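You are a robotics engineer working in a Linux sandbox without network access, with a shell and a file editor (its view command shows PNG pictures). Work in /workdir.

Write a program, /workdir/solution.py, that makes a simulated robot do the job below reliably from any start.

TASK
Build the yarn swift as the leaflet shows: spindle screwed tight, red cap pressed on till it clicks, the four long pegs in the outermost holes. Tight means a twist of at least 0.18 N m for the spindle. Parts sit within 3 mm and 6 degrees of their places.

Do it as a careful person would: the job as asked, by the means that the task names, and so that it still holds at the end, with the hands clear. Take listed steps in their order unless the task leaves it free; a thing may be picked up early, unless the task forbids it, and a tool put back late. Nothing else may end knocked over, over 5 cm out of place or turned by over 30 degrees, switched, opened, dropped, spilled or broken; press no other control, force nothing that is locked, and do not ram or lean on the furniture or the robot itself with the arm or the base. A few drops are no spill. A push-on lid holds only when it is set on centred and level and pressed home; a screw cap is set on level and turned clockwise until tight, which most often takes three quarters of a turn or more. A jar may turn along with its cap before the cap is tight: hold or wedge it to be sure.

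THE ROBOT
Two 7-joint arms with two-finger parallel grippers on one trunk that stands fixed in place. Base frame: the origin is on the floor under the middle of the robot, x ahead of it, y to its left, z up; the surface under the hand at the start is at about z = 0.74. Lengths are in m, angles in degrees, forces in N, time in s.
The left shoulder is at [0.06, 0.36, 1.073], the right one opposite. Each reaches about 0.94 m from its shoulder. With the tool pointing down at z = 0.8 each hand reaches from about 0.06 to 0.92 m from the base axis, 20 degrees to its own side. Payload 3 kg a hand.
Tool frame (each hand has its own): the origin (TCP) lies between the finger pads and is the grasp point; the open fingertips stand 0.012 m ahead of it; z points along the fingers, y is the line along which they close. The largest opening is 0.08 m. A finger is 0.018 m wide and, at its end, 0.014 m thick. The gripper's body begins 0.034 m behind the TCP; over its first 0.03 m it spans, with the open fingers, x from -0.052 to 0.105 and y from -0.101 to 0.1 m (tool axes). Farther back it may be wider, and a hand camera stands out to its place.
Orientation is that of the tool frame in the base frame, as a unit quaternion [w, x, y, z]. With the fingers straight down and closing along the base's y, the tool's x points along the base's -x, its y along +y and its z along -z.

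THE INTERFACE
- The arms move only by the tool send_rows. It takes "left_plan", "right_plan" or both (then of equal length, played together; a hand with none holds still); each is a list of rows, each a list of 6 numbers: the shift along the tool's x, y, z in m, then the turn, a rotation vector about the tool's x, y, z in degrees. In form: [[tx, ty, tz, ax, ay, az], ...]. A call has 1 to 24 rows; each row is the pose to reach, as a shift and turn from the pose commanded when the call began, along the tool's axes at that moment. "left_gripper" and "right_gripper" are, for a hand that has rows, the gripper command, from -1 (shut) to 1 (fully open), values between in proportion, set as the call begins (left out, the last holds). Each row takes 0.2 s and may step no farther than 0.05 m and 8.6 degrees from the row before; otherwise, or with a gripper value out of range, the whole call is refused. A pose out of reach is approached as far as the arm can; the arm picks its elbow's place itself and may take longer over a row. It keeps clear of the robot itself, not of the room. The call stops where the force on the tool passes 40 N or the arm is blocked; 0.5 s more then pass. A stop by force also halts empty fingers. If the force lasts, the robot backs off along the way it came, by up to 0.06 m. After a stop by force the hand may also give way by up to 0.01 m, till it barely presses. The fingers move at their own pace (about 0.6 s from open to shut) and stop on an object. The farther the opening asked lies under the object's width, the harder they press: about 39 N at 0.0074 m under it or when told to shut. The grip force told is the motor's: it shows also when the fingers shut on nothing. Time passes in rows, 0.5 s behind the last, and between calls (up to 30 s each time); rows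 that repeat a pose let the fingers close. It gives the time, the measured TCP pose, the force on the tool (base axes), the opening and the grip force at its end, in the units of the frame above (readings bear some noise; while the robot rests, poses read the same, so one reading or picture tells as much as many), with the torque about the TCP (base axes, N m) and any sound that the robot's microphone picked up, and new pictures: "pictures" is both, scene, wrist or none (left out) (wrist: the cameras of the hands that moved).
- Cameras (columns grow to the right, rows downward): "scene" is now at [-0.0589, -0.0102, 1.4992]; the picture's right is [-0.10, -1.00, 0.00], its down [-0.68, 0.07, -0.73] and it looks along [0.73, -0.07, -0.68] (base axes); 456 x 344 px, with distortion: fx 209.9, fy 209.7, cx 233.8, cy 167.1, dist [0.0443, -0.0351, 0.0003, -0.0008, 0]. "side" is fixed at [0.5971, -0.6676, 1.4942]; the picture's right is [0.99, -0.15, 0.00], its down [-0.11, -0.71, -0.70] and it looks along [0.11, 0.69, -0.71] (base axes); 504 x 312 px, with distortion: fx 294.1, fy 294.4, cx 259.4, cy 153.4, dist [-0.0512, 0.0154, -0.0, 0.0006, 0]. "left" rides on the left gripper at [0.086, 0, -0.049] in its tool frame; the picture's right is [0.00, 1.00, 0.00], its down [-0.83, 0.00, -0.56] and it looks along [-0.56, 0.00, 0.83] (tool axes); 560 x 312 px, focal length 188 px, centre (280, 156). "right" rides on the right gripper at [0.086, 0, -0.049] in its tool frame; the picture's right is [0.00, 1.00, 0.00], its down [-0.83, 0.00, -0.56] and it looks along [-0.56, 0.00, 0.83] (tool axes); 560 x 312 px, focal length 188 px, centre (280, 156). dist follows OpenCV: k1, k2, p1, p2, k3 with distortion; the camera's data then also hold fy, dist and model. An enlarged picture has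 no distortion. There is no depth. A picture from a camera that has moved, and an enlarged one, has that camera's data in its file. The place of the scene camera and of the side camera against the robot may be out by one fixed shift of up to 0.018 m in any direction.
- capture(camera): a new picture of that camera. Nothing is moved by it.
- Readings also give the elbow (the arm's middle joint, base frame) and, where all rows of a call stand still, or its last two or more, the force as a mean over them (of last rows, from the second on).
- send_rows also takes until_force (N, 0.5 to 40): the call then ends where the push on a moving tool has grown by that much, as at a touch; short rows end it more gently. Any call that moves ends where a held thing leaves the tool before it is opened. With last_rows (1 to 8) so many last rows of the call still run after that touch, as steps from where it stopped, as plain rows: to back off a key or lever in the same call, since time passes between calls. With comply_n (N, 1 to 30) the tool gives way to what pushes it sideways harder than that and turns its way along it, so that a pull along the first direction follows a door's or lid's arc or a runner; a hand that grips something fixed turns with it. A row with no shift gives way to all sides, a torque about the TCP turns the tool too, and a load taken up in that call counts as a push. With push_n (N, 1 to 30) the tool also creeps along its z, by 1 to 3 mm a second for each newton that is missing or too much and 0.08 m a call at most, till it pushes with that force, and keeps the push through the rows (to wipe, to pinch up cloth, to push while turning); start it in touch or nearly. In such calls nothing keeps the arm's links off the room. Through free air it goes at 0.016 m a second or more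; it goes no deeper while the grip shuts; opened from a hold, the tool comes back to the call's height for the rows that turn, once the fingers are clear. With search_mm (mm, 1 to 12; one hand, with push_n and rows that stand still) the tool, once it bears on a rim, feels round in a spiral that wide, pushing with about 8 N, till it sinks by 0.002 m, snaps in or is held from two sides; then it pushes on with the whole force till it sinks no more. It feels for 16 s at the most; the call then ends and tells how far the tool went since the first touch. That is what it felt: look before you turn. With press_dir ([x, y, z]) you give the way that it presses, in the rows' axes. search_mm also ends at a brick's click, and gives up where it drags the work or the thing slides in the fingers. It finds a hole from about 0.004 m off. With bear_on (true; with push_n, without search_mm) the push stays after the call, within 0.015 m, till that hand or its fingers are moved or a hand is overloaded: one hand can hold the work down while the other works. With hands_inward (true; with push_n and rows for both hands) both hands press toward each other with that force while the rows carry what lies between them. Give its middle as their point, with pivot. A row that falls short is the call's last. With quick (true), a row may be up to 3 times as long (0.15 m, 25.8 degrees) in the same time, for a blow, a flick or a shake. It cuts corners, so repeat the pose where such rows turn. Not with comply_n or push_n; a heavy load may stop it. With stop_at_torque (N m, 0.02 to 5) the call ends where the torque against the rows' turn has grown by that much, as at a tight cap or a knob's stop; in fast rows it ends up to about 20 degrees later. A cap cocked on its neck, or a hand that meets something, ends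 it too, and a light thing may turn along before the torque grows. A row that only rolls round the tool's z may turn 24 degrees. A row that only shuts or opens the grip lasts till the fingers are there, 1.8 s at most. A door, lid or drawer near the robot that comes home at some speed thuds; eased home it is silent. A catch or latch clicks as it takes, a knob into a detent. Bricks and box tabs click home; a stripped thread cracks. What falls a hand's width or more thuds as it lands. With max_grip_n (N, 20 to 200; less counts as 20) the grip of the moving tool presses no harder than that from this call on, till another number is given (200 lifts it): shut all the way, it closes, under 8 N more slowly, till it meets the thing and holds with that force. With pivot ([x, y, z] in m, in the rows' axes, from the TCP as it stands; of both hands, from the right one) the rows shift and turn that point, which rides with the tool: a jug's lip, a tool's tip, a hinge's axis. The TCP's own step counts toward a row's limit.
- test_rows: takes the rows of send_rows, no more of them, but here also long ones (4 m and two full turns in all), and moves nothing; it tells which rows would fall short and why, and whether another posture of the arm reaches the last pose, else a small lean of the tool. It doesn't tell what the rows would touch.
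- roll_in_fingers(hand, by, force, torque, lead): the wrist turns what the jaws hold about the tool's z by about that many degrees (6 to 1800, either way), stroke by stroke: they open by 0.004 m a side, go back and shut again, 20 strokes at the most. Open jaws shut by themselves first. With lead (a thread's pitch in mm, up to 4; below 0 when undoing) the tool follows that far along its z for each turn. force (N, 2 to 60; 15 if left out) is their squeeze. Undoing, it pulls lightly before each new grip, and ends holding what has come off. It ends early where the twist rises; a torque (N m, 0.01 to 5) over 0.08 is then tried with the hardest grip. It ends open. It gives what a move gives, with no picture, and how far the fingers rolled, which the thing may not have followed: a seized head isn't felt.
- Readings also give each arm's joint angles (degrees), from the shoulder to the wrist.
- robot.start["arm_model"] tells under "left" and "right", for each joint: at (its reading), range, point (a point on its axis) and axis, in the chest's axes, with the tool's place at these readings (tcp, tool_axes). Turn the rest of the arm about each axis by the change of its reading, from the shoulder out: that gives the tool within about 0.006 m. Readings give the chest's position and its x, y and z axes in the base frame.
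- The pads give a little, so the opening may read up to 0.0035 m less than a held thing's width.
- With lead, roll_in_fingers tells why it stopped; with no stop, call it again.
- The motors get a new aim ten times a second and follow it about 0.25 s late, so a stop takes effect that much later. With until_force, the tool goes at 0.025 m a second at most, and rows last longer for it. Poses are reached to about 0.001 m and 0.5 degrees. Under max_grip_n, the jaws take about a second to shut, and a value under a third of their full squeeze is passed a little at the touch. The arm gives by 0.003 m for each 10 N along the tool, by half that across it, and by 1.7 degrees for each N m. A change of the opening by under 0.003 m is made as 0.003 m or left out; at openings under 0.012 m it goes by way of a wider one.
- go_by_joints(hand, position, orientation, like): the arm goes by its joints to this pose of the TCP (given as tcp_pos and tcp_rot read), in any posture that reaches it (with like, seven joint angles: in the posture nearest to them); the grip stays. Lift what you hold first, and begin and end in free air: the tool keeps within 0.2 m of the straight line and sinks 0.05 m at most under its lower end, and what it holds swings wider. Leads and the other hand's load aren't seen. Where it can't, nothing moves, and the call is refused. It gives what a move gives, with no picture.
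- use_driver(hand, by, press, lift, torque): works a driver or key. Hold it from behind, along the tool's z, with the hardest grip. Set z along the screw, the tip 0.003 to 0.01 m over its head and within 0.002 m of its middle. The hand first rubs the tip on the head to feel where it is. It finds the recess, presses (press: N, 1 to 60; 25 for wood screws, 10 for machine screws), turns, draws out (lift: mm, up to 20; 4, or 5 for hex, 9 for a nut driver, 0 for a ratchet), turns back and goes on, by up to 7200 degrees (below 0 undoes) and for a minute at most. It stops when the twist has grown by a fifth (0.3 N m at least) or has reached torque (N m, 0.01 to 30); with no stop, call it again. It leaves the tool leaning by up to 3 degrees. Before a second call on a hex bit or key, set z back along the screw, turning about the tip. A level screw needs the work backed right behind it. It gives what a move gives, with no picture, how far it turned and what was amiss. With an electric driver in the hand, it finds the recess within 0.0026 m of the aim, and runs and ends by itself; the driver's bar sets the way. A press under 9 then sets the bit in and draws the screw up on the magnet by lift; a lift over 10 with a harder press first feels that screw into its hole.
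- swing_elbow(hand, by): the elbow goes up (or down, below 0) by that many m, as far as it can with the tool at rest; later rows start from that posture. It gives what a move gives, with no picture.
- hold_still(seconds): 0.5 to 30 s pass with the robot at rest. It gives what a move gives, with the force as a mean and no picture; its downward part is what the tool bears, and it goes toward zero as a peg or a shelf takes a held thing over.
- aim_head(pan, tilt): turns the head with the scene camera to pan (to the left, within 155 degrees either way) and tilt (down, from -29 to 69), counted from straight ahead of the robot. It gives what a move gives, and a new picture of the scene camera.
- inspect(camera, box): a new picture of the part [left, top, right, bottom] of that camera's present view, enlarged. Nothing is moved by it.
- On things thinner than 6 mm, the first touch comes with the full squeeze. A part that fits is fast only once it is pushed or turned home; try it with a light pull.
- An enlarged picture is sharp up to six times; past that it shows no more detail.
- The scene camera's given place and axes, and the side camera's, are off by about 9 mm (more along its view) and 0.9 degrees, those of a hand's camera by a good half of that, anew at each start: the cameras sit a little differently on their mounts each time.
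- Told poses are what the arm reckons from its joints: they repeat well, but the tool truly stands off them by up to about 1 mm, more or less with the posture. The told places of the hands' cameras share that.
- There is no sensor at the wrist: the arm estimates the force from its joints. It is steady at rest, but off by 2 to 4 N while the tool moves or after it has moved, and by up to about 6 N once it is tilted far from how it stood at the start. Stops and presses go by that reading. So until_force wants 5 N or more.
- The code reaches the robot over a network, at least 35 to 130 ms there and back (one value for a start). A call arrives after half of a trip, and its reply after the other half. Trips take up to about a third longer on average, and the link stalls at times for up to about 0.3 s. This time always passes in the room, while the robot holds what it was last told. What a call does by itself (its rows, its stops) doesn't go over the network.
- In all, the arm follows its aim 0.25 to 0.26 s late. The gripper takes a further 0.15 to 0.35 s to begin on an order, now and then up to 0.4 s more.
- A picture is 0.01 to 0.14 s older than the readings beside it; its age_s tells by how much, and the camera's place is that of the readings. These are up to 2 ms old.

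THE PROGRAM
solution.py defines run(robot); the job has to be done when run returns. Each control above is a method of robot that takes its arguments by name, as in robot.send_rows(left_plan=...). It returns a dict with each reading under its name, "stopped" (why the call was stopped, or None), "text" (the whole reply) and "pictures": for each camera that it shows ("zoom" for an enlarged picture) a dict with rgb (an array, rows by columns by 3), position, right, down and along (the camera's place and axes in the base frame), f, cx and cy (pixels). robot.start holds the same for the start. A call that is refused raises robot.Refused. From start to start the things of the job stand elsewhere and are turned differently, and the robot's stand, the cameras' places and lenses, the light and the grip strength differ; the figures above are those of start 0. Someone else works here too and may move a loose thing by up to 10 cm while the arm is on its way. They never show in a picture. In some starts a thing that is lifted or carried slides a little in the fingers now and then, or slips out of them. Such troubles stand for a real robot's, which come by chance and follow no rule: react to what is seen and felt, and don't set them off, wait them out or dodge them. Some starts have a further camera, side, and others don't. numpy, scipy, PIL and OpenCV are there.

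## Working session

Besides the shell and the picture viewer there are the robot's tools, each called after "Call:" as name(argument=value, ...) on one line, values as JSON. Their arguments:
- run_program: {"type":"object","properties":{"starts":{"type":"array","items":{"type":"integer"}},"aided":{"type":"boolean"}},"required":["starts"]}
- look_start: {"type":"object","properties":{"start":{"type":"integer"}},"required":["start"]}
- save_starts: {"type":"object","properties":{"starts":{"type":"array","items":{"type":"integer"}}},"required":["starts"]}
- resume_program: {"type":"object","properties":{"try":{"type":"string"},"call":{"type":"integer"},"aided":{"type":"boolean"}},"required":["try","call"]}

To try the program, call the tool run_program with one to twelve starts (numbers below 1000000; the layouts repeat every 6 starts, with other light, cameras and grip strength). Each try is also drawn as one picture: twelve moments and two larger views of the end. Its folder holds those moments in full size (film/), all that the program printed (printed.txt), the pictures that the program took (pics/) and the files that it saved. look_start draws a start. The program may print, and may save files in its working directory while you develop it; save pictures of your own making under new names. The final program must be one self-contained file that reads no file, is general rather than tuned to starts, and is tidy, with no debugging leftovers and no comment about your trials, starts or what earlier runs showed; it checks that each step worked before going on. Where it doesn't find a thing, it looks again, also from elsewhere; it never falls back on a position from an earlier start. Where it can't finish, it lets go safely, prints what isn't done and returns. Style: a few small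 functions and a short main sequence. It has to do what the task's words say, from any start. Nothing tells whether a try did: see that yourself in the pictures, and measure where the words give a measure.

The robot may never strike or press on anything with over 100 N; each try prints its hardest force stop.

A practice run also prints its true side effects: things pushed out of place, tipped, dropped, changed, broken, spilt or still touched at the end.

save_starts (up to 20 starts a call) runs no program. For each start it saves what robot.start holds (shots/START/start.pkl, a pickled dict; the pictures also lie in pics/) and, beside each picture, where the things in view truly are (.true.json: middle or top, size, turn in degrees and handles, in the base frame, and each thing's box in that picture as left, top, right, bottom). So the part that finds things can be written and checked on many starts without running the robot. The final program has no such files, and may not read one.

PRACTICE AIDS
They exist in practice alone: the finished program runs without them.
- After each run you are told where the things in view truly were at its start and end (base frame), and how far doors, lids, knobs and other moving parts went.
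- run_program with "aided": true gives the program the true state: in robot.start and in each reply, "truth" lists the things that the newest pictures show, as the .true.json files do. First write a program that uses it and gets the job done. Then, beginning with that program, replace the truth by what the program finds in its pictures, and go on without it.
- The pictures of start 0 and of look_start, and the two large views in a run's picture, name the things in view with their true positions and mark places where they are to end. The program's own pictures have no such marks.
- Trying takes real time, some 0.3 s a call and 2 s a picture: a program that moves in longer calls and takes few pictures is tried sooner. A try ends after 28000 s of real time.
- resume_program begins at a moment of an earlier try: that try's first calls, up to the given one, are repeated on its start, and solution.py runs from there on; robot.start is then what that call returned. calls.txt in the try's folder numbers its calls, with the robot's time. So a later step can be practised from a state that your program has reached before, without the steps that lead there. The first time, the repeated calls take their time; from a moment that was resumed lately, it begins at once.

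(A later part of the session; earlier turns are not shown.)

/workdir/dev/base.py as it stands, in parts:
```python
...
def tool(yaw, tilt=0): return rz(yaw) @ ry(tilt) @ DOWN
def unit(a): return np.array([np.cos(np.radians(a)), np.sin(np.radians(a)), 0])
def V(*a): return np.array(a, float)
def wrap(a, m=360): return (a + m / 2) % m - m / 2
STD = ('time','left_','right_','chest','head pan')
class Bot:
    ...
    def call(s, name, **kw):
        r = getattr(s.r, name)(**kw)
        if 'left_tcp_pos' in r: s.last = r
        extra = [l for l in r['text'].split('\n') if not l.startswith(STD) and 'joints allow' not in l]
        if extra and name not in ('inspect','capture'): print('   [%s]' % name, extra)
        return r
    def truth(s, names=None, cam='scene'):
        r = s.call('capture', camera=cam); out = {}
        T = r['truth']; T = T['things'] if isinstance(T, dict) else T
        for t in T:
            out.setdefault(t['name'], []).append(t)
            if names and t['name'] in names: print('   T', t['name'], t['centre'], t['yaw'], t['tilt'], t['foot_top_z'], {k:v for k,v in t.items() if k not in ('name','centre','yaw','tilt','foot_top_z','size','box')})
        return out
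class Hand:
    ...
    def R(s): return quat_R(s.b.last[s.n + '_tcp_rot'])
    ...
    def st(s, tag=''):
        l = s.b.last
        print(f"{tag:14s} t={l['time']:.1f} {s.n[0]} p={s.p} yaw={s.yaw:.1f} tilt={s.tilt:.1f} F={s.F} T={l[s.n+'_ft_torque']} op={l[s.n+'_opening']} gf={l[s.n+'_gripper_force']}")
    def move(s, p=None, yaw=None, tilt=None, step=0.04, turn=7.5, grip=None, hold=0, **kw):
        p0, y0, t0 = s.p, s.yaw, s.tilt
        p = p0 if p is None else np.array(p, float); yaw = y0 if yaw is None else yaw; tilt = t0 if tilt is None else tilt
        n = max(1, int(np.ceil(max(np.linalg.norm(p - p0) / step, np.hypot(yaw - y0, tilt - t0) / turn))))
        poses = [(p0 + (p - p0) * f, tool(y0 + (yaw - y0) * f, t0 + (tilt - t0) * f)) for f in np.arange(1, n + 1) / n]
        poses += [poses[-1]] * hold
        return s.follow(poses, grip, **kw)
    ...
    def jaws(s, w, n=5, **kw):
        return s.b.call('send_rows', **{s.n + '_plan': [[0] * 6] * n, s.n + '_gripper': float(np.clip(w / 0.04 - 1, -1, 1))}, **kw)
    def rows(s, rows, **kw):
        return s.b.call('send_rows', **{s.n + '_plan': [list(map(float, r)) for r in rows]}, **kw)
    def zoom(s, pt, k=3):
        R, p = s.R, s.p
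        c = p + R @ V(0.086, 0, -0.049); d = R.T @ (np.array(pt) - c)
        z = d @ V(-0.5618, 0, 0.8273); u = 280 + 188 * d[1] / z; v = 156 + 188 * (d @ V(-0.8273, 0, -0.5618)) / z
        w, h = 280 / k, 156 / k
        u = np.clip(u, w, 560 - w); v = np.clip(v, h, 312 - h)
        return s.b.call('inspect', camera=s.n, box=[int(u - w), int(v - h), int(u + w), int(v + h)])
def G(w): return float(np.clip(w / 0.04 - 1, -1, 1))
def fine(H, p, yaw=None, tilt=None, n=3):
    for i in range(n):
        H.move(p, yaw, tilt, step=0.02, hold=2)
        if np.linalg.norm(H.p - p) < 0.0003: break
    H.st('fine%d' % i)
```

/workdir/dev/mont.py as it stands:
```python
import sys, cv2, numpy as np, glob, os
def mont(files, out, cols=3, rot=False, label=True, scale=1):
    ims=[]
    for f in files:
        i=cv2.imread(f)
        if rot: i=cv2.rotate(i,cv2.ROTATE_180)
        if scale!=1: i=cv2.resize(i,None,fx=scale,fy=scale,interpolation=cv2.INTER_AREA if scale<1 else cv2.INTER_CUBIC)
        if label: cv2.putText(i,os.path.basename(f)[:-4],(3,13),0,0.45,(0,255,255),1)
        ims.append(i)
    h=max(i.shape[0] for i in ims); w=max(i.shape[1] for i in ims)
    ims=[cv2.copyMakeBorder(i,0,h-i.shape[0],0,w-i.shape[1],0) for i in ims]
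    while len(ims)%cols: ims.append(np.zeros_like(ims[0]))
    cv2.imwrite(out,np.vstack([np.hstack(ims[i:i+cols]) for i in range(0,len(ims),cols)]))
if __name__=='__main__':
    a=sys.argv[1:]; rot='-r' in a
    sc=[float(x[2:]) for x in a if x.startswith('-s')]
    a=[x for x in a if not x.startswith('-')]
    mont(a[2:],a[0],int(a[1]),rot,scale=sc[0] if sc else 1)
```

```bash
cd /workdir; grep -v "stops so far: [0-9], the hardest at 42 N'\]" runs/009_start0/printed.txt | cut -c1-170 | head -42; python3 dev/mont.py pics/a.png 3 $(ls runs/009_start0/pics/*_{zoom,right}.png | sort | tail -3)
```

```text
   T swift foot [0.674, -0.018, 0.75] -118.0 0 [0.74, 0.76] {}
   T spindle [0.674, -0.018, 0.782] -118.0 0 [0.742, 0.821] {}
back           t=349.1 r p=[ 0.6735 -0.0181  0.7986] yaw=150.1 tilt=0.7 F=[ 1.   1.  -1.6] T=[-0.09, 0.04, 0.17] op=0.018 gf=0.0
open 0.1 False
               t=353.1 r p=[ 0.6739 -0.0177  0.7983] yaw=119.7 tilt=0.5 F=[ 1.7  0.8 -0.3] T=[0.03, 0.19, 0.16] op=0.018 gf=0.1
open 0.15 False
               t=356.7 r p=[ 0.6743 -0.0179  0.7992] yaw=90.0 tilt=0.4 F=[ 0.5  1.5 -0.2] T=[-0.03, 0.12, 0.13] op=0.018 gf=0.1
open 0.2 False
               t=360.2 r p=[ 0.6742 -0.0176  0.7985] yaw=59.9 tilt=0.2 F=[2.2 0.6 0.4] T=[-0.07, 0.12, 0.16] op=0.018 gf=0.0
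push           t=367.0 r p=[ 0.6743 -0.0167  0.7983] yaw=146.9 tilt=0.3 F=[-4.7 -4.4 15.1] T=[0.22, 0.2, 0.01] op=0.0078 gf=38.8
shut 0.15 False
               t=371.0 r p=[ 0.6749 -0.0167  0.7979] yaw=117.3 tilt=0.2 F=[-3.6 -1.6 15.8] T=[-0.17, 0.01, 0.37] op=0.0078 gf=38.4
push           t=376.9 r p=[ 0.6744 -0.0173  0.7895] yaw=146.8 tilt=0.3 F=[-5.2 -4.4 15.1] T=[0.23, 0.11, -0.07] op=0.0078 gf=38.9
   [send_rows] ['stopped in row 5 (right hand): the torque grew by the amount asked; the commanded pose is now the measured one']
shut 0.2 True
               t=378.9 r p=[ 0.6746 -0.0177  0.7894] yaw=140.4 tilt=0.1 F=[-0.4  0.7 -1. ] T=[0.0, 0.06, -0.07] op=0.0078 gf=39.4
push           t=384.4 r p=[ 0.6761 -0.0171  0.7895] yaw=146.9 tilt=0.2 F=[-6.  -4.4 16.7] T=[0.09, 0.29, 0.07] op=0.0078 gf=38.7
shut 0.25 False
               t=390.0 r p=[ 0.6765 -0.0173  0.7889] yaw=117.3 tilt=0.1 F=[-3.1 -3.1 15.6] T=[-0.02, 0.33, 0.19] op=0.0078 gf=39.1
push           t=396.6 r p=[ 0.6769 -0.0166  0.7881] yaw=147.0 tilt=-0.0 F=[-1.4 -1.  15.5] T=[-0.1, 0.2, 0.0] op=0.0078 gf=39.1
shut 0.3 False
               t=400.5 r p=[ 0.6766 -0.0169  0.7881] yaw=116.9 tilt=0.0 F=[-0.1 -2.  14.1] T=[0.06, 0.52, 0.13] op=0.0078 gf=39.4
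push           t=407.3 r p=[ 0.677  -0.0164  0.7882] yaw=147.0 tilt=0.1 F=[-2.6 -1.5 16.4] T=[-0.09, 0.19, 0.02] op=0.0078 gf=39.0
shut 0.35 False
               t=410.9 r p=[ 0.677  -0.0165  0.7881] yaw=117.1 tilt=-0.1 F=[-2.1 -2.  15.8] T=[-0.06, 0.23, 0.1] op=0.0078 gf=38.7
push           t=417.5 r p=[ 0.6775 -0.0158  0.7881] yaw=147.0 tilt=0.3 F=[ 0.9 -0.3 15.1] T=[0.18, 0.19, 0.15] op=0.0078 gf=38.7
shut 0.4 False
               t=421.1 r p=[ 0.6776 -0.0156  0.788 ] yaw=117.3 tilt=0.1 F=[ 1.1  0.2 15.8] T=[-0.22, 0.21, 0.3] op=0.0078 gf=39.0
   T swift foot [0.678, -0.016, 0.75] -117.0 0 [0.74, 0.76] {}
   T spindle [0.678, -0.016, 0.782] -123.0 0 [0.742, 0.821] {}
   [send_rows] ['stops so far: 1, the hardest at 42 N', 'stopped in row 1 (right hand): the force on the tool passed its limit at 42 N (the readings are from after the st
push 10        t=430.0 r p=[ 0.6789 -0.0162  0.788 ] yaw=119.7 tilt=0.1 F=[ 0.4 -2.  10.9] T=[-0.26, 0.16, 0.15] op=0.0085 gf=2.1
   T swift foot [0.679, -0.016, 0.75] -117.0 0 [0.74, 0.76] {}
   T spindle [0.679, -0.016, 0.782] -123.0 0 [0.742, 0.821] {}
   [send_rows] ['stops so far: 2, the hardest at 42 N', 'stopped in row 1 (right hand): the force on the tool passed its limit at 40 N (the readings are from after the st
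push 6         t=439.0 r p=[ 0.68   -0.0156  0.788 ] yaw=120.2 tilt=0.1 F=[ 0.1 -2.8  4.9] T=[-0.05, 0.16, 0.1] op=0.0088 gf=1.7
   T swift foot [0.68, -0.014, 0.75] -118.0 0 [0.74, 0.76] {}
   T spindle [0.68, -0.014, 0.782] -123.0 0 [0.742, 0.821] {}
push 3         t=447.8 r p=[ 0.6789 -0.0145  0.7881] yaw=120.5 tilt=0.0 F=[1.7 0.5 3.2] T=[-0.04, 0.2, 0.28] op=0.0071 gf=38.8
   T swift foot [0.68, -0.015, 0.75] -120.0 0 [0.74, 0.76] {}
   T spindle [0.68, -0.015, 0.782] -129.0 0 [0.742, 0.821] {}
push 0         t=456.3 r p=[ 0.6781 -0.0145  0.7881] yaw=120.5 tilt=0.1 F=[ 1.1 -0.2  3.3] T=[-0.04, 0.33, 0.3] op=0.0075 gf=38.6
```

View /workdir/pics/a.png

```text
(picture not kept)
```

```bash
cd /workdir; sed -i "s/STD = ('time','left_','right_','chest','head pan')/STD = ('time','left_','right_','chest','head pan','stops so far')/" dev/base.py
cat dev/base.py > solution.py; cat >> solution.py <<'EOF'
def run(robot):
    b = Bot(robot); L, R = Hand(b,'left'), Hand(b,'right')
    N=['swift foot','spindle']
    T=b.truth(N,'right')
    c=np.array(T['spindle'][0]['centre']); c[2]=0.782
    R.move(R.p+V(0,0,0.004)); R.jaws(0.05,1); R.move(R.p+V(0,0,0.07)); R.st('up')
    R.move(c+V(0,0,0.07),170,40,turn=8.5)
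    R.move(c,170,40,step=0.004,until_force=8); R.st('down'); R.zoom(R.p,2)
    R.jaws(0,1); R.st('shut')
    kw=dict(push_n=25)
    R.rows([[0]*6]*4, press_dir=list(R.R.T@V(0,0,-1)), **kw); R.st('push')
    for k in range(24):
        ax=R.R.T@V(0,0,-1)
        r=R.rows([np.r_[0,0,0,ax*0.75*(j+1)] for j in range(4)], press_dir=list(ax), **kw); R.st('turn')
        T=b.call('capture',camera='right')['truth']; T=T['things'] if isinstance(T,dict) else T
        d={t['name']:t['yaw'] for t in T}; print('      foot',d.get('swift foot'),'rel',d.get('spindle',0)-d.get('swift foot',0))
EOF
```

```text
(no output)
```

Call:
resume_program(try="008_start0", call=131, aided=true)

```text
start 0: the program ran to its end; ended at 383 s after 58 calls; force stops 1, the hardest at 40 N; side effects: swift foot is still touched; swift cross is still touched; swift spindle is still touched; picture: runs/010_start0/film.png
truly, at the start (base frame, m): swift foot middle [0.806, -0.067, 0.75], turned -117.0 degrees; cross foot middle [0.804, 0.177, 0.75], turned 2.0 degrees; spacer ring middle [0.867, -0.288, 0.777], turned -92.0 degrees; bearing washer middle [0.865, -0.353, 0.774], turned -92.0 degrees; top washer middle [0.864, -0.408, 0.774], turned -92.0 degrees; dark swift arm middle [0.678, -0.097, 0.748], turned -90.0 degrees; pale swift arm middle [0.594, -0.103, 0.748], turned -88.0 degrees; skein peg middle [0.757, 0.283, 0.798], turned -87.0 degrees; skein peg middle [0.802, 0.285, 0.798], turned -87.0 degrees; skein peg middle [0.847, 0.287, 0.798], turned -87.0 degrees; skein peg middle [0.892, 0.289, 0.798], turned -87.0 degrees; yarn end peg middle [0.712, 0.281, 0.773], turned -87.0 degrees; spindle middle [0.796, -0.301, 0.786], turned -92.0 degrees; spindle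 cap middle [0.794, -0.381, 0.776], turned -92.0 degrees; peg holder middle [0.802, 0.285, 0.75], turned -87.0 degrees; parts board middle [0.83, -0.342, 0.758], turned -92.0 degrees
truly, at the end (base frame, m): swift foot middle [0.679, -0.012, 0.75], turned -123.0 degrees; cross foot middle [0.678, -0.012, 0.75], turned -33.0 degrees; spacer ring middle [0.867, -0.288, 0.777], turned -92.0 degrees; bearing washer middle [0.865, -0.353, 0.774], turned -92.0 degrees; top washer middle [0.864, -0.408, 0.774], turned -92.0 degrees; dark swift arm middle [0.651, -0.451, 0.748], turned -89.0 degrees; pale swift arm middle [0.571, -0.451, 0.748], turned -90.0 degrees; skein peg middle [0.757, 0.283, 0.798], turned -86.0 degrees; skein peg middle [0.802, 0.285, 0.798], turned -87.0 degrees; skein peg middle [0.847, 0.287, 0.798], turned -87.0 degrees; skein peg middle [0.892, 0.289, 0.798], turned -87.0 degrees; spindle middle [0.679, -0.012, 0.782], turned -145.0 degrees; spindle cap middle [0.794, -0.381, 0.776], turned -92.0 degrees; peg holder middle [0.802, 0.285, 0.75], turned -87.0 degrees; parts board middle [0.83, -0.342, 0.758], turned -92.0 degrees; leaflet middle [1.112, 0.012, 0.873], turned -77.0 degrees
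1 F=[-3.4 -5.5 25.1] T=[-0.19, 0.18, 0.17] op=0.0289 gf=39.4
      foot -117.0 rel -7.0
turn           t=363.7 r p=[ 0.6747 -0.0202  0.7745] yaw=137.6 tilt=40.0 F=[-5.6 -6.4 26.6] T=[-0.15, 0.07, 0.32] op=0.0289 gf=39.1
      foot -117.0 rel -10.0
turn           t=365.2 r p=[ 0.6753 -0.02    0.7745] yaw=134.4 tilt=40.1 F=[-4.6 -7.2 25.9] T=[0.04, 0.06, 0.39] op=0.0286 gf=38.7
      foot -118.0 rel -10.0
turn           t=366.6 r p=[ 0.6755 -0.0205  0.7745] yaw=131.2 tilt=40.2 F=[-5.2 -7.5 24.7] T=[-0.23, 0.35, 0.21] op=0.0286 gf=39.6
      foot -118.0 rel -10.0
turn           t=368.1 r p=[ 0.6757 -0.0203  0.7745] yaw=128.8 tilt=40.2 F=[-2.6 -7.5 25.5] T=[0.0, 0.15, 0.47] op=0.0286 gf=38.9
      foot -118.0 rel -11.0
turn           t=369.6 r p=[ 0.6757 -0.0202  0.7745] yaw=125.6 tilt=40.2 F=[-3.  -6.9 25.5] T=[-0.03, 0.05, 0.54] op=0.0286 gf=38.7
      foot -118.0 rel -14.0
turn           t=371.1 r p=[ 0.6766 -0.0188  0.7746] yaw=123.0 tilt=40.2 F=[-2.5 -6.2 25.4] T=[-0.05, 0.01, 0.61] op=0.0286 gf=38.9
      foot -119.0 rel -15.0
turn           t=372.6 r p=[ 0.6766 -0.019   0.7746] yaw=120.1 tilt=40.2 F=[-3.  -6.2 25.6] T=[0.02, 0.03, 0.72] op=0.0286 gf=38.8
      foot -119.0 rel -17.0
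turn           t=374.0 r p=[ 0.6768 -0.0183  0.7746] yaw=117.4 tilt=40.3 F=[-1.  -4.6 23. ] T=[0.16, 0.1, 0.77] op=0.0286 gf=39.1
      foot -120.0 rel -19.0
turn           t=375.5 r p=[ 0.6767 -0.0184  0.7746] yaw=114.7 tilt=40.3 F=[ 0.2 -4.5 24.6] T=[0.18, 0.07, 0.88] op=0.0286 gf=39.0
      foot -120.0 rel -22.0
turn           t=377.0 r p=[ 0.6767 -0.0178  0.7746] yaw=111.2 tilt=40.1 F=[-1.4 -5.2 24.4] T=[0.15, 0.04, 0.54] op=0.0286 gf=39.6
      foot -121.0 rel -22.0
   [send_rows] ['stopped in row 4 (right hand): the force on the tool passed its limit at 40 N (the readings are from after the stop); the commanded pose is now the measured one']
turn           t=378.4 r p=[ 0.677  -0.0175  0.7746] yaw=109.3 tilt=40.1 F=[-0.3 -1.4  0.8] T=[0.22, 0.07, -0.01] op=0.0286 gf=38.5
      foot -121.0 rel -22.0
turn           t=379.9 r p=[ 0.6787 -0.0154  0.7747] yaw=107.7 tilt=40.3 F=[-4.5 -6.  25.2] T=[0.05, 0.29, 0.72] op=0.0286 gf=39.0
      foot -122.0 rel -22.0
turn           t=381.4 r p=[ 0.6792 -0.0149  0.7745] yaw=104.1 tilt=40.4 F=[-4.7 -5.4 24.1] T=[-0.02, -0.08, 0.59] op=0.0286 gf=38.8
      foot -123.0 rel -22.0
turn           t=382.9 r p=[ 0.6792 -0.0151  0.7745] yaw=101.4 tilt=40.5 F=[-3.3 -4.8 25.2] T=[-0.13, 0.21, 0.53] op=0.0286 gf=38.9
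      foot -123.0 rel -22.0
```

```bash
cd /workdir; d=$(ls -d runs/* | tail -1); cut -c1-150 $d/printed.txt | sed 's/op=.*//' 
```

```text
   T swift foot [0.673, -0.02, 0.75] -117.0 0 [0.74, 0.76] {}
   T spindle [0.673, -0.02, 0.782] -116.0 0 [0.742, 0.822] {}
up             t=333.2 r p=[ 0.6725 -0.0198  0.8728] yaw=-47.4 tilt=-0.3 F=[ 1.5 -0.8 -0.9] T=[0.19, 0.2, 0.02] 
down           t=344.1 r p=[ 0.6738 -0.0194  0.7821] yaw=170.1 tilt=39.8 F=[0.1 0.6 0.6] T=[0.03, -0.04, -0.06] 
shut           t=346.1 r p=[ 0.6736 -0.0193  0.7822] yaw=170.1 tilt=39.7 F=[-0.6  1.1  0.3] T=[-0.22, 0.05, -0.2] 
push           t=347.5 r p=[ 0.6738 -0.0194  0.7818] yaw=169.8 tilt=40.3 F=[-6.4 -4.7 24.6] T=[-0.11, 0.02, -0.13] 
turn           t=348.9 r p=[ 0.674  -0.0196  0.78  ] yaw=167.3 tilt=40.2 F=[-6.5 -5.8 25.2] T=[-0.02, 0.07, 0.19] 
      foot -117.0 rel 1.0
turn           t=350.4 r p=[ 0.6741 -0.0197  0.7796] yaw=164.6 tilt=40.0 F=[-4.  -5.3 25.9] T=[-0.17, 0.03, 0.31] 
      foot -117.0 rel -1.0
turn           t=351.9 r p=[ 0.6742 -0.0195  0.7792] yaw=161.5 tilt=40.2 F=[-5.5 -5.8 25.4] T=[-0.07, 0.03, 0.53] 
      foot -117.0 rel -3.0
turn           t=353.3 r p=[ 0.6743 -0.0196  0.7787] yaw=158.8 tilt=40.3 F=[-5.2 -7.  24.5] T=[-0.05, 0.09, 0.51] 
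      foot -117.0 rel -4.0
turn           t=354.8 r p=[ 0.6745 -0.0198  0.7786] yaw=155.7 tilt=40.1 F=[-5.1 -6.9 24.1] T=[-0.08, 0.08, 0.44] 
      foot -117.0 rel -5.0
turn           t=356.3 r p=[ 0.6745 -0.02    0.7777] yaw=152.6 tilt=40.0 F=[-6.  -6.1 25. ] T=[-0.12, 0.19, 0.41] 
      foot -117.0 rel -5.0
turn           t=357.8 r p=[ 0.6749 -0.0201  0.7771] yaw=149.6 tilt=40.0 F=[-5.8 -5.9 25.2] T=[-0.05, 0.11, 0.42] 
      foot -117.0 rel -6.0
turn           t=359.2 r p=[ 0.6747 -0.0203  0.7763] yaw=146.5 tilt=40.2 F=[-2.5 -3.9 21.6] T=[-0.18, 0.07, 0.33] 
      foot -117.0 rel -6.0
turn           t=360.7 r p=[ 0.675  -0.0204  0.7753] yaw=143.2 tilt=40.2 F=[-2.6 -3.9 24. ] T=[-0.25, 0.2, 0.16] 
      foot -117.0 rel -6.0
turn           t=362.2 r p=[ 0.6747 -0.0201  0.7745] yaw=140.4 tilt=40.1 F=[-3.4 -5.5 25.1] T=[-0.19, 0.18, 0.17] 
      foot -117.0 rel -7.0
turn           t=363.7 r p=[ 0.6747 -0.0202  0.7745] yaw=137.6 tilt=40.0 F=[-5.6 -6.4 26.6] T=[-0.15, 0.07, 0.32] 
      foot -117.0 rel -10.0
turn           t=365.2 r p=[ 0.6753 -0.02    0.7745] yaw=134.4 tilt=40.1 F=[-4.6 -7.2 25.9] T=[0.04, 0.06, 0.39] 
      foot -118.0 rel -10.0
turn           t=366.6 r p=[ 0.6755 -0.0205  0.7745] yaw=131.2 tilt=40.2 F=[-5.2 -7.5 24.7] T=[-0.23, 0.35, 0.21] 
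      foot -118.0 rel -10.0
turn           t=368.1 r p=[ 0.6757 -0.0203  0.7745] yaw=128.8 tilt=40.2 F=[-2.6 -7.5 25.5] T=[0.0, 0.15, 0.47] 
      foot -118.0 rel -11.0
turn           t=369.6 r p=[ 0.6757 -0.0202  0.7745] yaw=125.6 tilt=40.2 F=[-3.  -6.9 25.5] T=[-0.03, 0.05, 0.54] 
      foot -118.0 rel -14.0
turn           t=371.1 r p=[ 0.6766 -0.0188  0.7746] yaw=123.0 tilt=40.2 F=[-2.5 -6.2 25.4] T=[-0.05, 0.01, 0.61] 
      foot -119.0 rel -15.0
turn           t=372.6 r p=[ 0.6766 -0.019   0.7746] yaw=120.1 tilt=40.2 F=[-3.  -6.2 25.6] T=[0.02, 0.03, 0.72] 
      foot -119.0 rel -17.0
turn           t=374.0 r p=[ 0.6768 -0.0183  0.7746] yaw=117.4 tilt=40.3 F=[-1.  -4.6 23. ] T=[0.16, 0.1, 0.77] 
      foot -120.0 rel -19.0
turn           t=375.5 r p=[ 0.6767 -0.0184  0.7746] yaw=114.7 tilt=40.3 F=[ 0.2 -4.5 24.6] T=[0.18, 0.07, 0.88] 
      foot -120.0 rel -22.0
turn           t=377.0 r p=[ 0.6767 -0.0178  0.7746] yaw=111.2 tilt=40.1 F=[-1.4 -5.2 24.4] T=[0.15, 0.04, 0.54] 
      foot -121.0 rel -22.0
   [send_rows] ['stopped in row 4 (right hand): the force on the tool passed its limit at 40 N (the readings are from after the stop); the commanded p
turn           t=378.4 r p=[ 0.677  -0.0175  0.7746] yaw=109.3 tilt=40.1 F=[-0.3 -1.4  0.8] T=[0.22, 0.07, -0.01] 
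      foot -121.0 rel -22.0
turn           t=379.9 r p=[ 0.6787 -0.0154  0.7747] yaw=107.7 tilt=40.3 F=[-4.5 -6.  25.2] T=[0.05, 0.29, 0.72] 
      foot -122.0 rel -22.0
turn           t=381.4 r p=[ 0.6792 -0.0149  0.7745] yaw=104.1 tilt=40.4 F=[-4.7 -5.4 24.1] T=[-0.02, -0.08, 0.59] 
      foot -123.0 rel -22.0
turn           t=382.9 r p=[ 0.6792 -0.0151  0.7745] yaw=101.4 tilt=40.5 F=[-3.3 -4.8 25.2] T=[-0.13, 0.21, 0.53] 
      foot -123.0 rel -22.0
```

```bash
cd /workdir; tail -1 runs/010_start0/calls.txt
cat dev/base.py > solution.py; cat >> solution.py <<'EOF'
def run(robot):
    b = Bot(robot); L, R = Hand(b,'left'), Hand(b,'right')
    R.move(R.p+V(0,0,0.001)); R.st('relax'); R.jaws(0.05,1); R.st('open'); R.move(R.p+V(0,0,0.08)); R.st('up')
    R.move(None,170,20)
    T=b.truth(['swift foot','spindle'],'right')
    c=np.array(T['spindle'][0]['centre']); top=0.8215
    for name,p,w,h,seat in (('spacer ring',V(0.867,-0.288,0.777),0.036,0.010,0.775),('bearing washer',V(0.865,-0.353,0.7745),0.042,0.005,0.785)):
        Q=tool(180,20); off=Q@V(0,0,0.005)
        R.move(p-off+V(0,0,0.08),180,20,grip=G(w+0.016)); fine(R,p-off,180,20,n=2); R.zoom(p,2.5)
        R.jaws(0,1); R.st('shut'); R.move(R.p+V(0,0,0.02),step=0.005); R.move(R.p+V(0,0,0.06)); R.zoom(R.p,2.5)
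        t=V(c[0],c[1],top+0.012)-off
        R.move(t+V(0,0,0.02),180,20); fine(R,t,180,20,n=2); b.truth([name,'spindle'],'right'); R.zoom(R.p,2.5)
        R.move(V(t[0],t[1],seat),step=0.003,until_force=6); R.st('down'); b.truth([name,'spindle'],'right'); R.zoom(R.p,2.5)
        R.jaws(w+0.012,1); R.move(R.p+V(0,0,0.08)); b.truth([name,'spindle'],'right')
    for name,p,yw,goal,seat in (('dark swift arm',V(0.651,-0.451,0.754),91,135,0.79),('pale swift arm',V(0.571,-0.451,0.754),90,45,0.79)):
        g=p+0.03*unit(yw)
        R.move([g[0],g[1],0.87],yw,0,grip=G(0.05)); fine(R,g,yw,0,n=2); R.jaws(0,1); R.st('shut')
        R.move(R.p+V(0,0,0.10),step=0.015)
        t=V(c[0],c[1],top+0.014+0.01)+0.03*unit(goal)
        R.move(t+V(0,0,0.01),goal,0,step=0.03,turn=5); fine(R,t,goal,0,n=2); b.truth([name,'spindle','dark swift arm'],'right'); R.zoom(V(c[0],c[1],0.83),2.5)
        R.move(V(t[0],t[1],seat),step=0.002,until_force=6); R.st('down'); b.truth([name,'spindle','dark swift arm'],'right'); R.zoom(V(c[0],c[1],0.8),2.5)
        if name[0]=='p': break
        R.jaws(0.05,1); R.move(R.p+V(0,0,0.08)); b.truth([name,'spindle'],'right')
EOF
```

```text
189 382.9 s capture
```

Call:
resume_program(try="010_start0", call=189, aided=true)

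```text
start 0: the program ran to its end; ended at 475 s after 72 calls; force stops 1, the hardest at 40 N; side effects: swift arm pale is still touched; picture: runs/011_start0/film.png
truly, at the start (base frame, m): swift foot middle [0.806, -0.067, 0.75], turned -117.0 degrees; cross foot middle [0.804, 0.177, 0.75], turned 2.0 degrees; spacer ring middle [0.867, -0.288, 0.777], turned -92.0 degrees; bearing washer middle [0.865, -0.353, 0.774], turned -92.0 degrees; top washer middle [0.864, -0.408, 0.774], turned -92.0 degrees; dark swift arm middle [0.678, -0.097, 0.748], turned -90.0 degrees; pale swift arm middle [0.594, -0.103, 0.748], turned -88.0 degrees; skein peg middle [0.757, 0.283, 0.798], turned -87.0 degrees; skein peg middle [0.802, 0.285, 0.798], turned -87.0 degrees; skein peg middle [0.847, 0.287, 0.798], turned -87.0 degrees; skein peg middle [0.892, 0.289, 0.798], turned -87.0 degrees; yarn end peg middle [0.712, 0.281, 0.773], turned -87.0 degrees; spindle middle [0.796, -0.301, 0.786], turned -92.0 degrees; spindle cap middle [0.794, -0.381, 0.776], turned -92.0 degrees; peg holder middle [0.802, 0.285, 0.75], turned -87.0 degrees; parts board middle [0.83, -0.342, 0.758], turned -92.0 degrees
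truly, at the end (base frame, m): swift foot middle [0.679, -0.011, 0.75], turned -124.0 degrees; cross foot middle [0.679, -0.011, 0.75], turned -34.0 degrees; spacer ring middle [0.679, -0.011, 0.781], turned -92.0 degrees; bearing washer middle [0.68, -0.011, 0.788], turned -95.0 degrees; top washer middle [0.861, -0.397, 0.778], turned -175.0 degrees; dark swift arm middle [0.68, -0.011, 0.799], turned -45.0 degrees; pale swift arm middle [0.679, -0.011, 0.815], turned -135.0 degrees; skein peg middle [0.757, 0.283, 0.798], turned -86.0 degrees; skein peg middle [0.802, 0.285, 0.798], turned -87.0 degrees; skein peg middle [0.847, 0.287, 0.798], turned -87.0 degrees; skein peg middle [0.892, 0.289, 0.798], turned -87.0 degrees; yarn end peg middle [0.712, 0.281, 0.773], turned -87.0 degrees; spindle middle [0.679, -0.011, 0.782], turned -145.0 degrees; spindle cap middle [0.795, -0.383, 0.776], turned -92.0 degrees; peg holder middle [0.802, 0.285, 0.75], turned -87.0 degrees; parts board middle [0.831, -0.344, 0.758], turned -92.0 degrees
.8 tilt=19.6 F=[1.1 1.2 1.2] T=[-0.09, 0.12, 0.03] op=0.0408 gf=39.1
   T bearing washer [0.68, -0.011, 0.823] -93.0 1 [0.82, 0.826] {}
   T spindle [0.679, -0.011, 0.782] -145.0 0 [0.742, 0.821] {}
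   T bearing washer [0.679, -0.011, 0.788] -95.0 0 [0.786, 0.791] {}
   T spindle [0.679, -0.011, 0.782] -145.0 0 [0.742, 0.821] {}
fine1          t=438.7 r p=[ 0.6512 -0.4214  0.7544] yaw=90.7 tilt=0.0 F=[0.5 1.4 0.8] T=[-0.1, 0.09, 0.16] op=0.05 gf=0.2
shut           t=440.4 r p=[ 0.651  -0.421   0.7544] yaw=90.7 tilt=0.0 F=[0.9 0.2 1.3] T=[0.23, 0.15, 0.26] op=0.0299 gf=39.1
fine1          t=448.4 r p=[0.6574 0.0099 0.845 ] yaw=135.1 tilt=0.1 F=[ 1.2 -0.5 -0.6] T=[0.28, 0.17, 0.05] op=0.0299 gf=39.1
   T dark swift arm [0.679, -0.011, 0.839] -45.0 0 [0.83, 0.847] {}
   T spindle [0.679, -0.011, 0.782] -145.0 0 [0.742, 0.821] {}
   [send_rows] ["stopped in row 9 (right hand): the force on the tool changed by as much as was asked; the commanded pose now lies on the row's line, as far along as the tool got"]
down           t=454.3 r p=[0.6578 0.0106 0.8053] yaw=135.0 tilt=-0.1 F=[-0.4  0.6  1.3] T=[0.03, -0.02, 0.12] op=0.0299 gf=38.8
   T dark swift arm [0.68, -0.011, 0.799] -45.0 0 [0.791, 0.807] {}
   T spindle [0.679, -0.011, 0.782] -145.0 0 [0.742, 0.821] {}
   T dark swift arm [0.68, -0.011, 0.799] -45.0 0 [0.791, 0.807] {}
   T spindle [0.679, -0.011, 0.782] -145.0 0 [0.742, 0.821] {}
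fine0          t=461.5 r p=[ 0.571  -0.4209  0.7542] yaw=90.2 tilt=0.2 F=[ 0.9  0.7 -0.6] T=[-0.01, 0.21, 0.11] op=0.0496 gf=0.2
shut           t=463.2 r p=[ 0.5709 -0.4209  0.7543] yaw=90.2 tilt=0.1 F=[ 0.7  0.8 -0.5] T=[-0.03, 0.21, 0.06] op=0.0296 gf=39.0
fine1          t=471.6 r p=[0.7005 0.0096 0.8455] yaw=45.0 tilt=0.0 F=[ 0.9 -0.8 -1.5] T=[0.09, 0.12, 0.1] op=0.0296 gf=38.7
   T dark swift arm [0.68, -0.011, 0.799] -45.0 0 [0.791, 0.807] {}
   T pale swift arm [0.679, -0.012, 0.839] -135.0 0 [0.83, 0.848] {}
   T spindle [0.679, -0.011, 0.782] -145.0 0 [0.742, 0.821] {}
   [send_rows] ["stopped in row 14 (right hand): the force on the tool changed by as much as was asked; the commanded pose now lies on the row's line, as far along as the tool got"]
down           t=475.3 r p=[0.7004 0.0103 0.821 ] yaw=45.0 tilt=0.3 F=[1.2 0.6 2.2] T=[-0.05, 0.17, 0.08] op=0.0296 gf=39.3
   T dark swift arm [0.68, -0.011, 0.799] -45.0 0 [0.79, 0.808] {}
   T pale swift arm [0.679, -0.011, 0.815] -135.0 0 [0.806, 0.823] {}
   T spindle [0.679, -0.011, 0.782] -145.0 0 [0.742, 0.821] {}
```

```bash
cd /workdir; d=$(ls -d runs/* | tail -1); cut -c1-140 $d/printed.txt | sed 's/ T=[^]]*]//' | head -36; python3 dev/mont.py pics/a.png 3 $(ls $d/pics/*_zoom.png | sort | tail -12)
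```

```text
relax          t=383.8 r p=[ 0.6794 -0.0151  0.7747] yaw=101.4 tilt=40.5 F=[-3.  -4.5 24.8] op=0.0286 gf=39.3
open           t=386.1 r p=[ 0.6793 -0.0143  0.7749] yaw=101.4 tilt=40.6 F=[ 0.3 -0.1 -0.9] op=0.0496 gf=0.1
up             t=387.1 r p=[ 0.6766 -0.0184  0.8403] yaw=100.5 tilt=40.0 F=[ 0.8  0.6 -0.8] op=0.0496 gf=0.0
   T swift foot [0.679, -0.011, 0.75] -123.0 0 [0.74, 0.76] {}
   T spindle [0.679, -0.011, 0.782] -145.0 0 [0.742, 0.821] {}
fine1          t=395.1 r p=[ 0.8657 -0.2885  0.7814] yaw=180.0 tilt=20.0 F=[ 2.2  0.8 -0.5] op=0.0527 gf=0.1
shut           t=396.9 r p=[ 0.8658 -0.2881  0.7814] yaw=179.9 tilt=20.0 F=[ 1.4  0.9 -0.9] op=0.035 gf=38.4
fine1          t=404.6 r p=[ 0.6773 -0.0103  0.8386] yaw=179.8 tilt=19.9 F=[0.1 0.7 0.1] op=0.035 gf=38.8
   T spacer ring [0.679, -0.01, 0.834] -92.0 0 [0.829, 0.84] {}
   T spindle [0.679, -0.011, 0.782] -145.0 0 [0.742, 0.821] {}
   [send_rows] ["stopped in row 21 (right hand): the force on the tool changed by as much as was asked; the commanded pose now lies on the r
down           t=409.5 r p=[ 0.6779 -0.0112  0.7852] yaw=179.8 tilt=19.9 F=[1.  0.2 0. ] op=0.035 gf=38.7
   T spacer ring [0.679, -0.011, 0.781] -92.0 0 [0.776, 0.786] {}
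   T spindle [0.679, -0.011, 0.782] -145.0 0 [0.742, 0.821] {}
   T spacer ring [0.679, -0.011, 0.781] -92.0 0 [0.776, 0.786] {}
   T spindle [0.679, -0.011, 0.782] -145.0 0 [0.742, 0.821] {}
fine1          t=417.7 r p=[ 0.8633 -0.3531  0.7794] yaw=180.0 tilt=20.2 F=[0.4 3.9 2.4] op=0.0578 gf=0.1
shut           t=419.5 r p=[ 0.8632 -0.3542  0.7793] yaw=179.9 tilt=20.3 F=[1.7 0.9 0.5] op=0.0408 gf=38.7
fine1          t=427.1 r p=[ 0.6776 -0.0116  0.8384] yaw=179.8 tilt=19.6 F=[1.2 1.4 0.6] op=0.0408 gf=38.5
   T bearing washer [0.68, -0.012, 0.834] -93.0 1 [0.831, 0.837] {}
   T spindle [0.679, -0.011, 0.782] -145.0 0 [0.742, 0.821] {}
   [send_rows] ["stopped in row 5 (right hand): the force on the tool changed by as much as was asked; the commanded pose now lies on the ro
down           t=429.0 r p=[ 0.6775 -0.0113  0.8278] yaw=179.8 tilt=19.6 F=[1.1 1.2 1.2] op=0.0408 gf=39.1
   T bearing washer [0.68, -0.011, 0.823] -93.0 1 [0.82, 0.826] {}
   T spindle [0.679, -0.011, 0.782] -145.0 0 [0.742, 0.821] {}
   T bearing washer [0.679, -0.011, 0.788] -95.0 0 [0.786, 0.791] {}
   T spindle [0.679, -0.011, 0.782] -145.0 0 [0.742, 0.821] {}
fine1          t=438.7 r p=[ 0.6512 -0.4214  0.7544] yaw=90.7 tilt=0.0 F=[0.5 1.4 0.8] op=0.05 gf=0.2
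shut           t=440.4 r p=[ 0.651  -0.421   0.7544] yaw=90.7 tilt=0.0 F=[0.9 0.2 1.3] op=0.0299 gf=39.1
fine1          t=448.4 r p=[0.6574 0.0099 0.845 ] yaw=135.1 tilt=0.1 F=[ 1.2 -0.5 -0.6] op=0.0299 gf=39.1
   T dark swift arm [0.679, -0.011, 0.839] -45.0 0 [0.83, 0.847] {}
   T spindle [0.679, -0.011, 0.782] -145.0 0 [0.742, 0.821] {}
   [send_rows] ["stopped in row 9 (right hand): the force on the tool changed by as much as was asked; the commanded pose now lies on the ro
down           t=454.3 r p=[0.6578 0.0106 0.8053] yaw=135.0 tilt=-0.1 F=[-0.4  0.6  1.3] op=0.0299 gf=38.8
   T dark swift arm [0.68, -0.011, 0.799] -45.0 0 [0.791, 0.807] {}
   T spindle [0.679, -0.011, 0.782] -145.0 0 [0.742, 0.821] {}
```

View /workdir/pics/a.png

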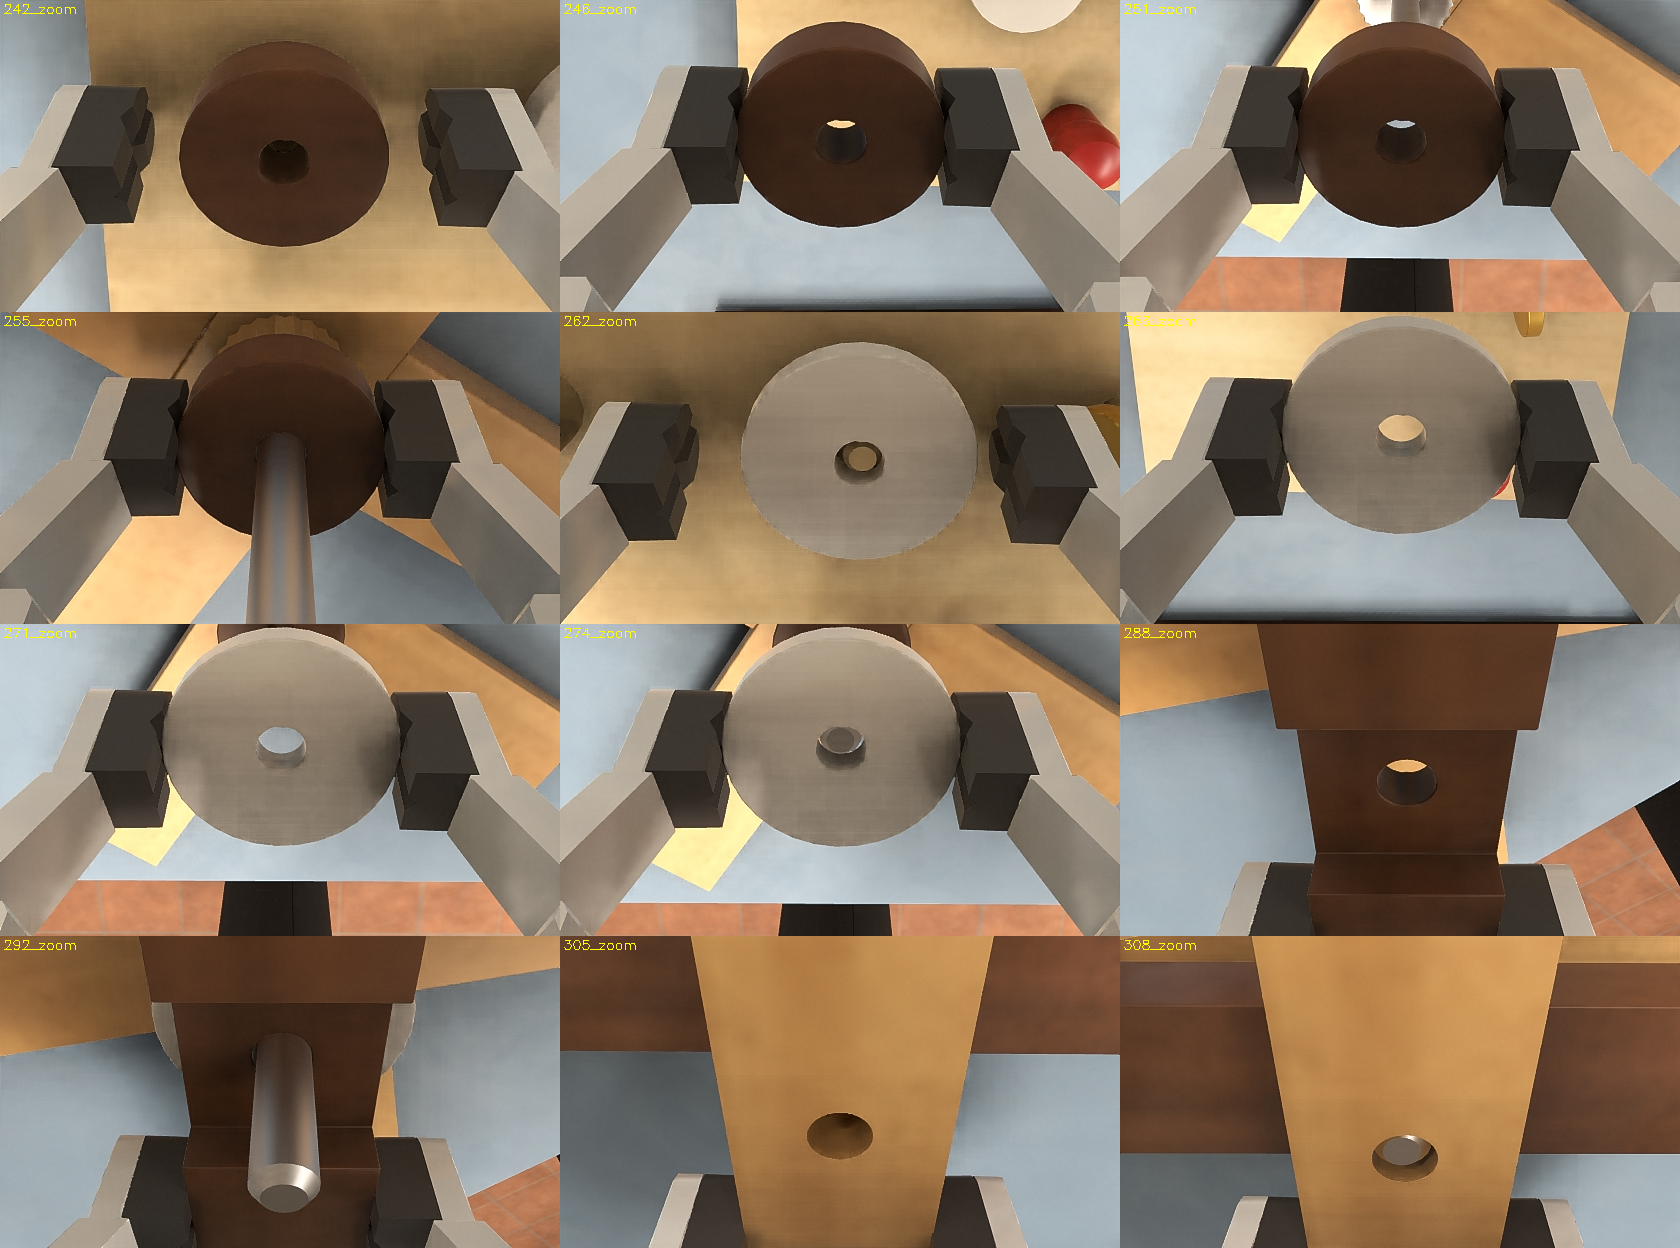

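```bash
cd /workdir; tail -1 runs/011_start0/calls.txt
cat >> dev/base.py <<'EOF'
def relax(H):
    for i in range(5):
        F=H.F
        if np.linalg.norm(F)<3.5: break
        H.move(H.p+F*V(.00025,.00025,.0004))
    H.st('relaxed%d'%i)
EOF
cat dev/base.py > solution.py; cat >> solution.py <<'EOF'
def run(robot):
    b = Bot(robot); L, R = Hand(b,'left'), Hand(b,'right')
    N=['pale swift arm','dark swift arm','spindle']
    R.rows([[0]*6]*8, push_n=6); R.st('push'); b.truth(N,'right')
    if R.p[2]>0.807:
        R.rows([[0]*6]*4, push_n=10, search_mm=2); R.st('search'); b.truth(N,'right')
    relax(R)
    R.jaws(0.05,1); R.move(R.p+V(0,0,0.08)); T=b.truth(N,'right')
    c=np.array(T['spindle'][0]['centre']); R.zoom(c,2.5)
    p=V(0.795,-0.383,0.783)
    R.move(p+V(0,0,0.1),180,0,grip=G(0.04)); fine(R,p,180,0,n=2); R.zoom(p,2.5)
    R.jaws(0,1); R.st('shut'); R.move(R.p+V(0,0,0.08)); R.zoom(R.p,2.5)
    t=V(c[0],c[1],0.85)
    R.move(t+V(0,0,0.02),180,0); fine(R,t,180,0,n=2); b.truth(['spindle cap','spindle'],'right'); R.zoom(R.p-V(0,0,0.02),2.5)
    R.move(V(t[0],t[1],0.82),step=0.002,until_force=5); R.st('down'); b.truth(['spindle cap','spindle'],'right')
    for f in (5,10,15,20,25,30):
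        r=R.rows([[0]*6]*5, push_n=f); R.st('push')
        if 'click' in r['text']: break
    b.truth(['spindle cap','spindle'],'right')
    relax(R); R.jaws(0.04,1); R.move(R.p+V(0,0,0.08)); T=b.truth(N+['spindle cap'],'right'); R.zoom(c,2.5)
    R.move([0.55,-0.45,0.95],90,0)
EOF
```

```text
261 475.4 s inspect
```

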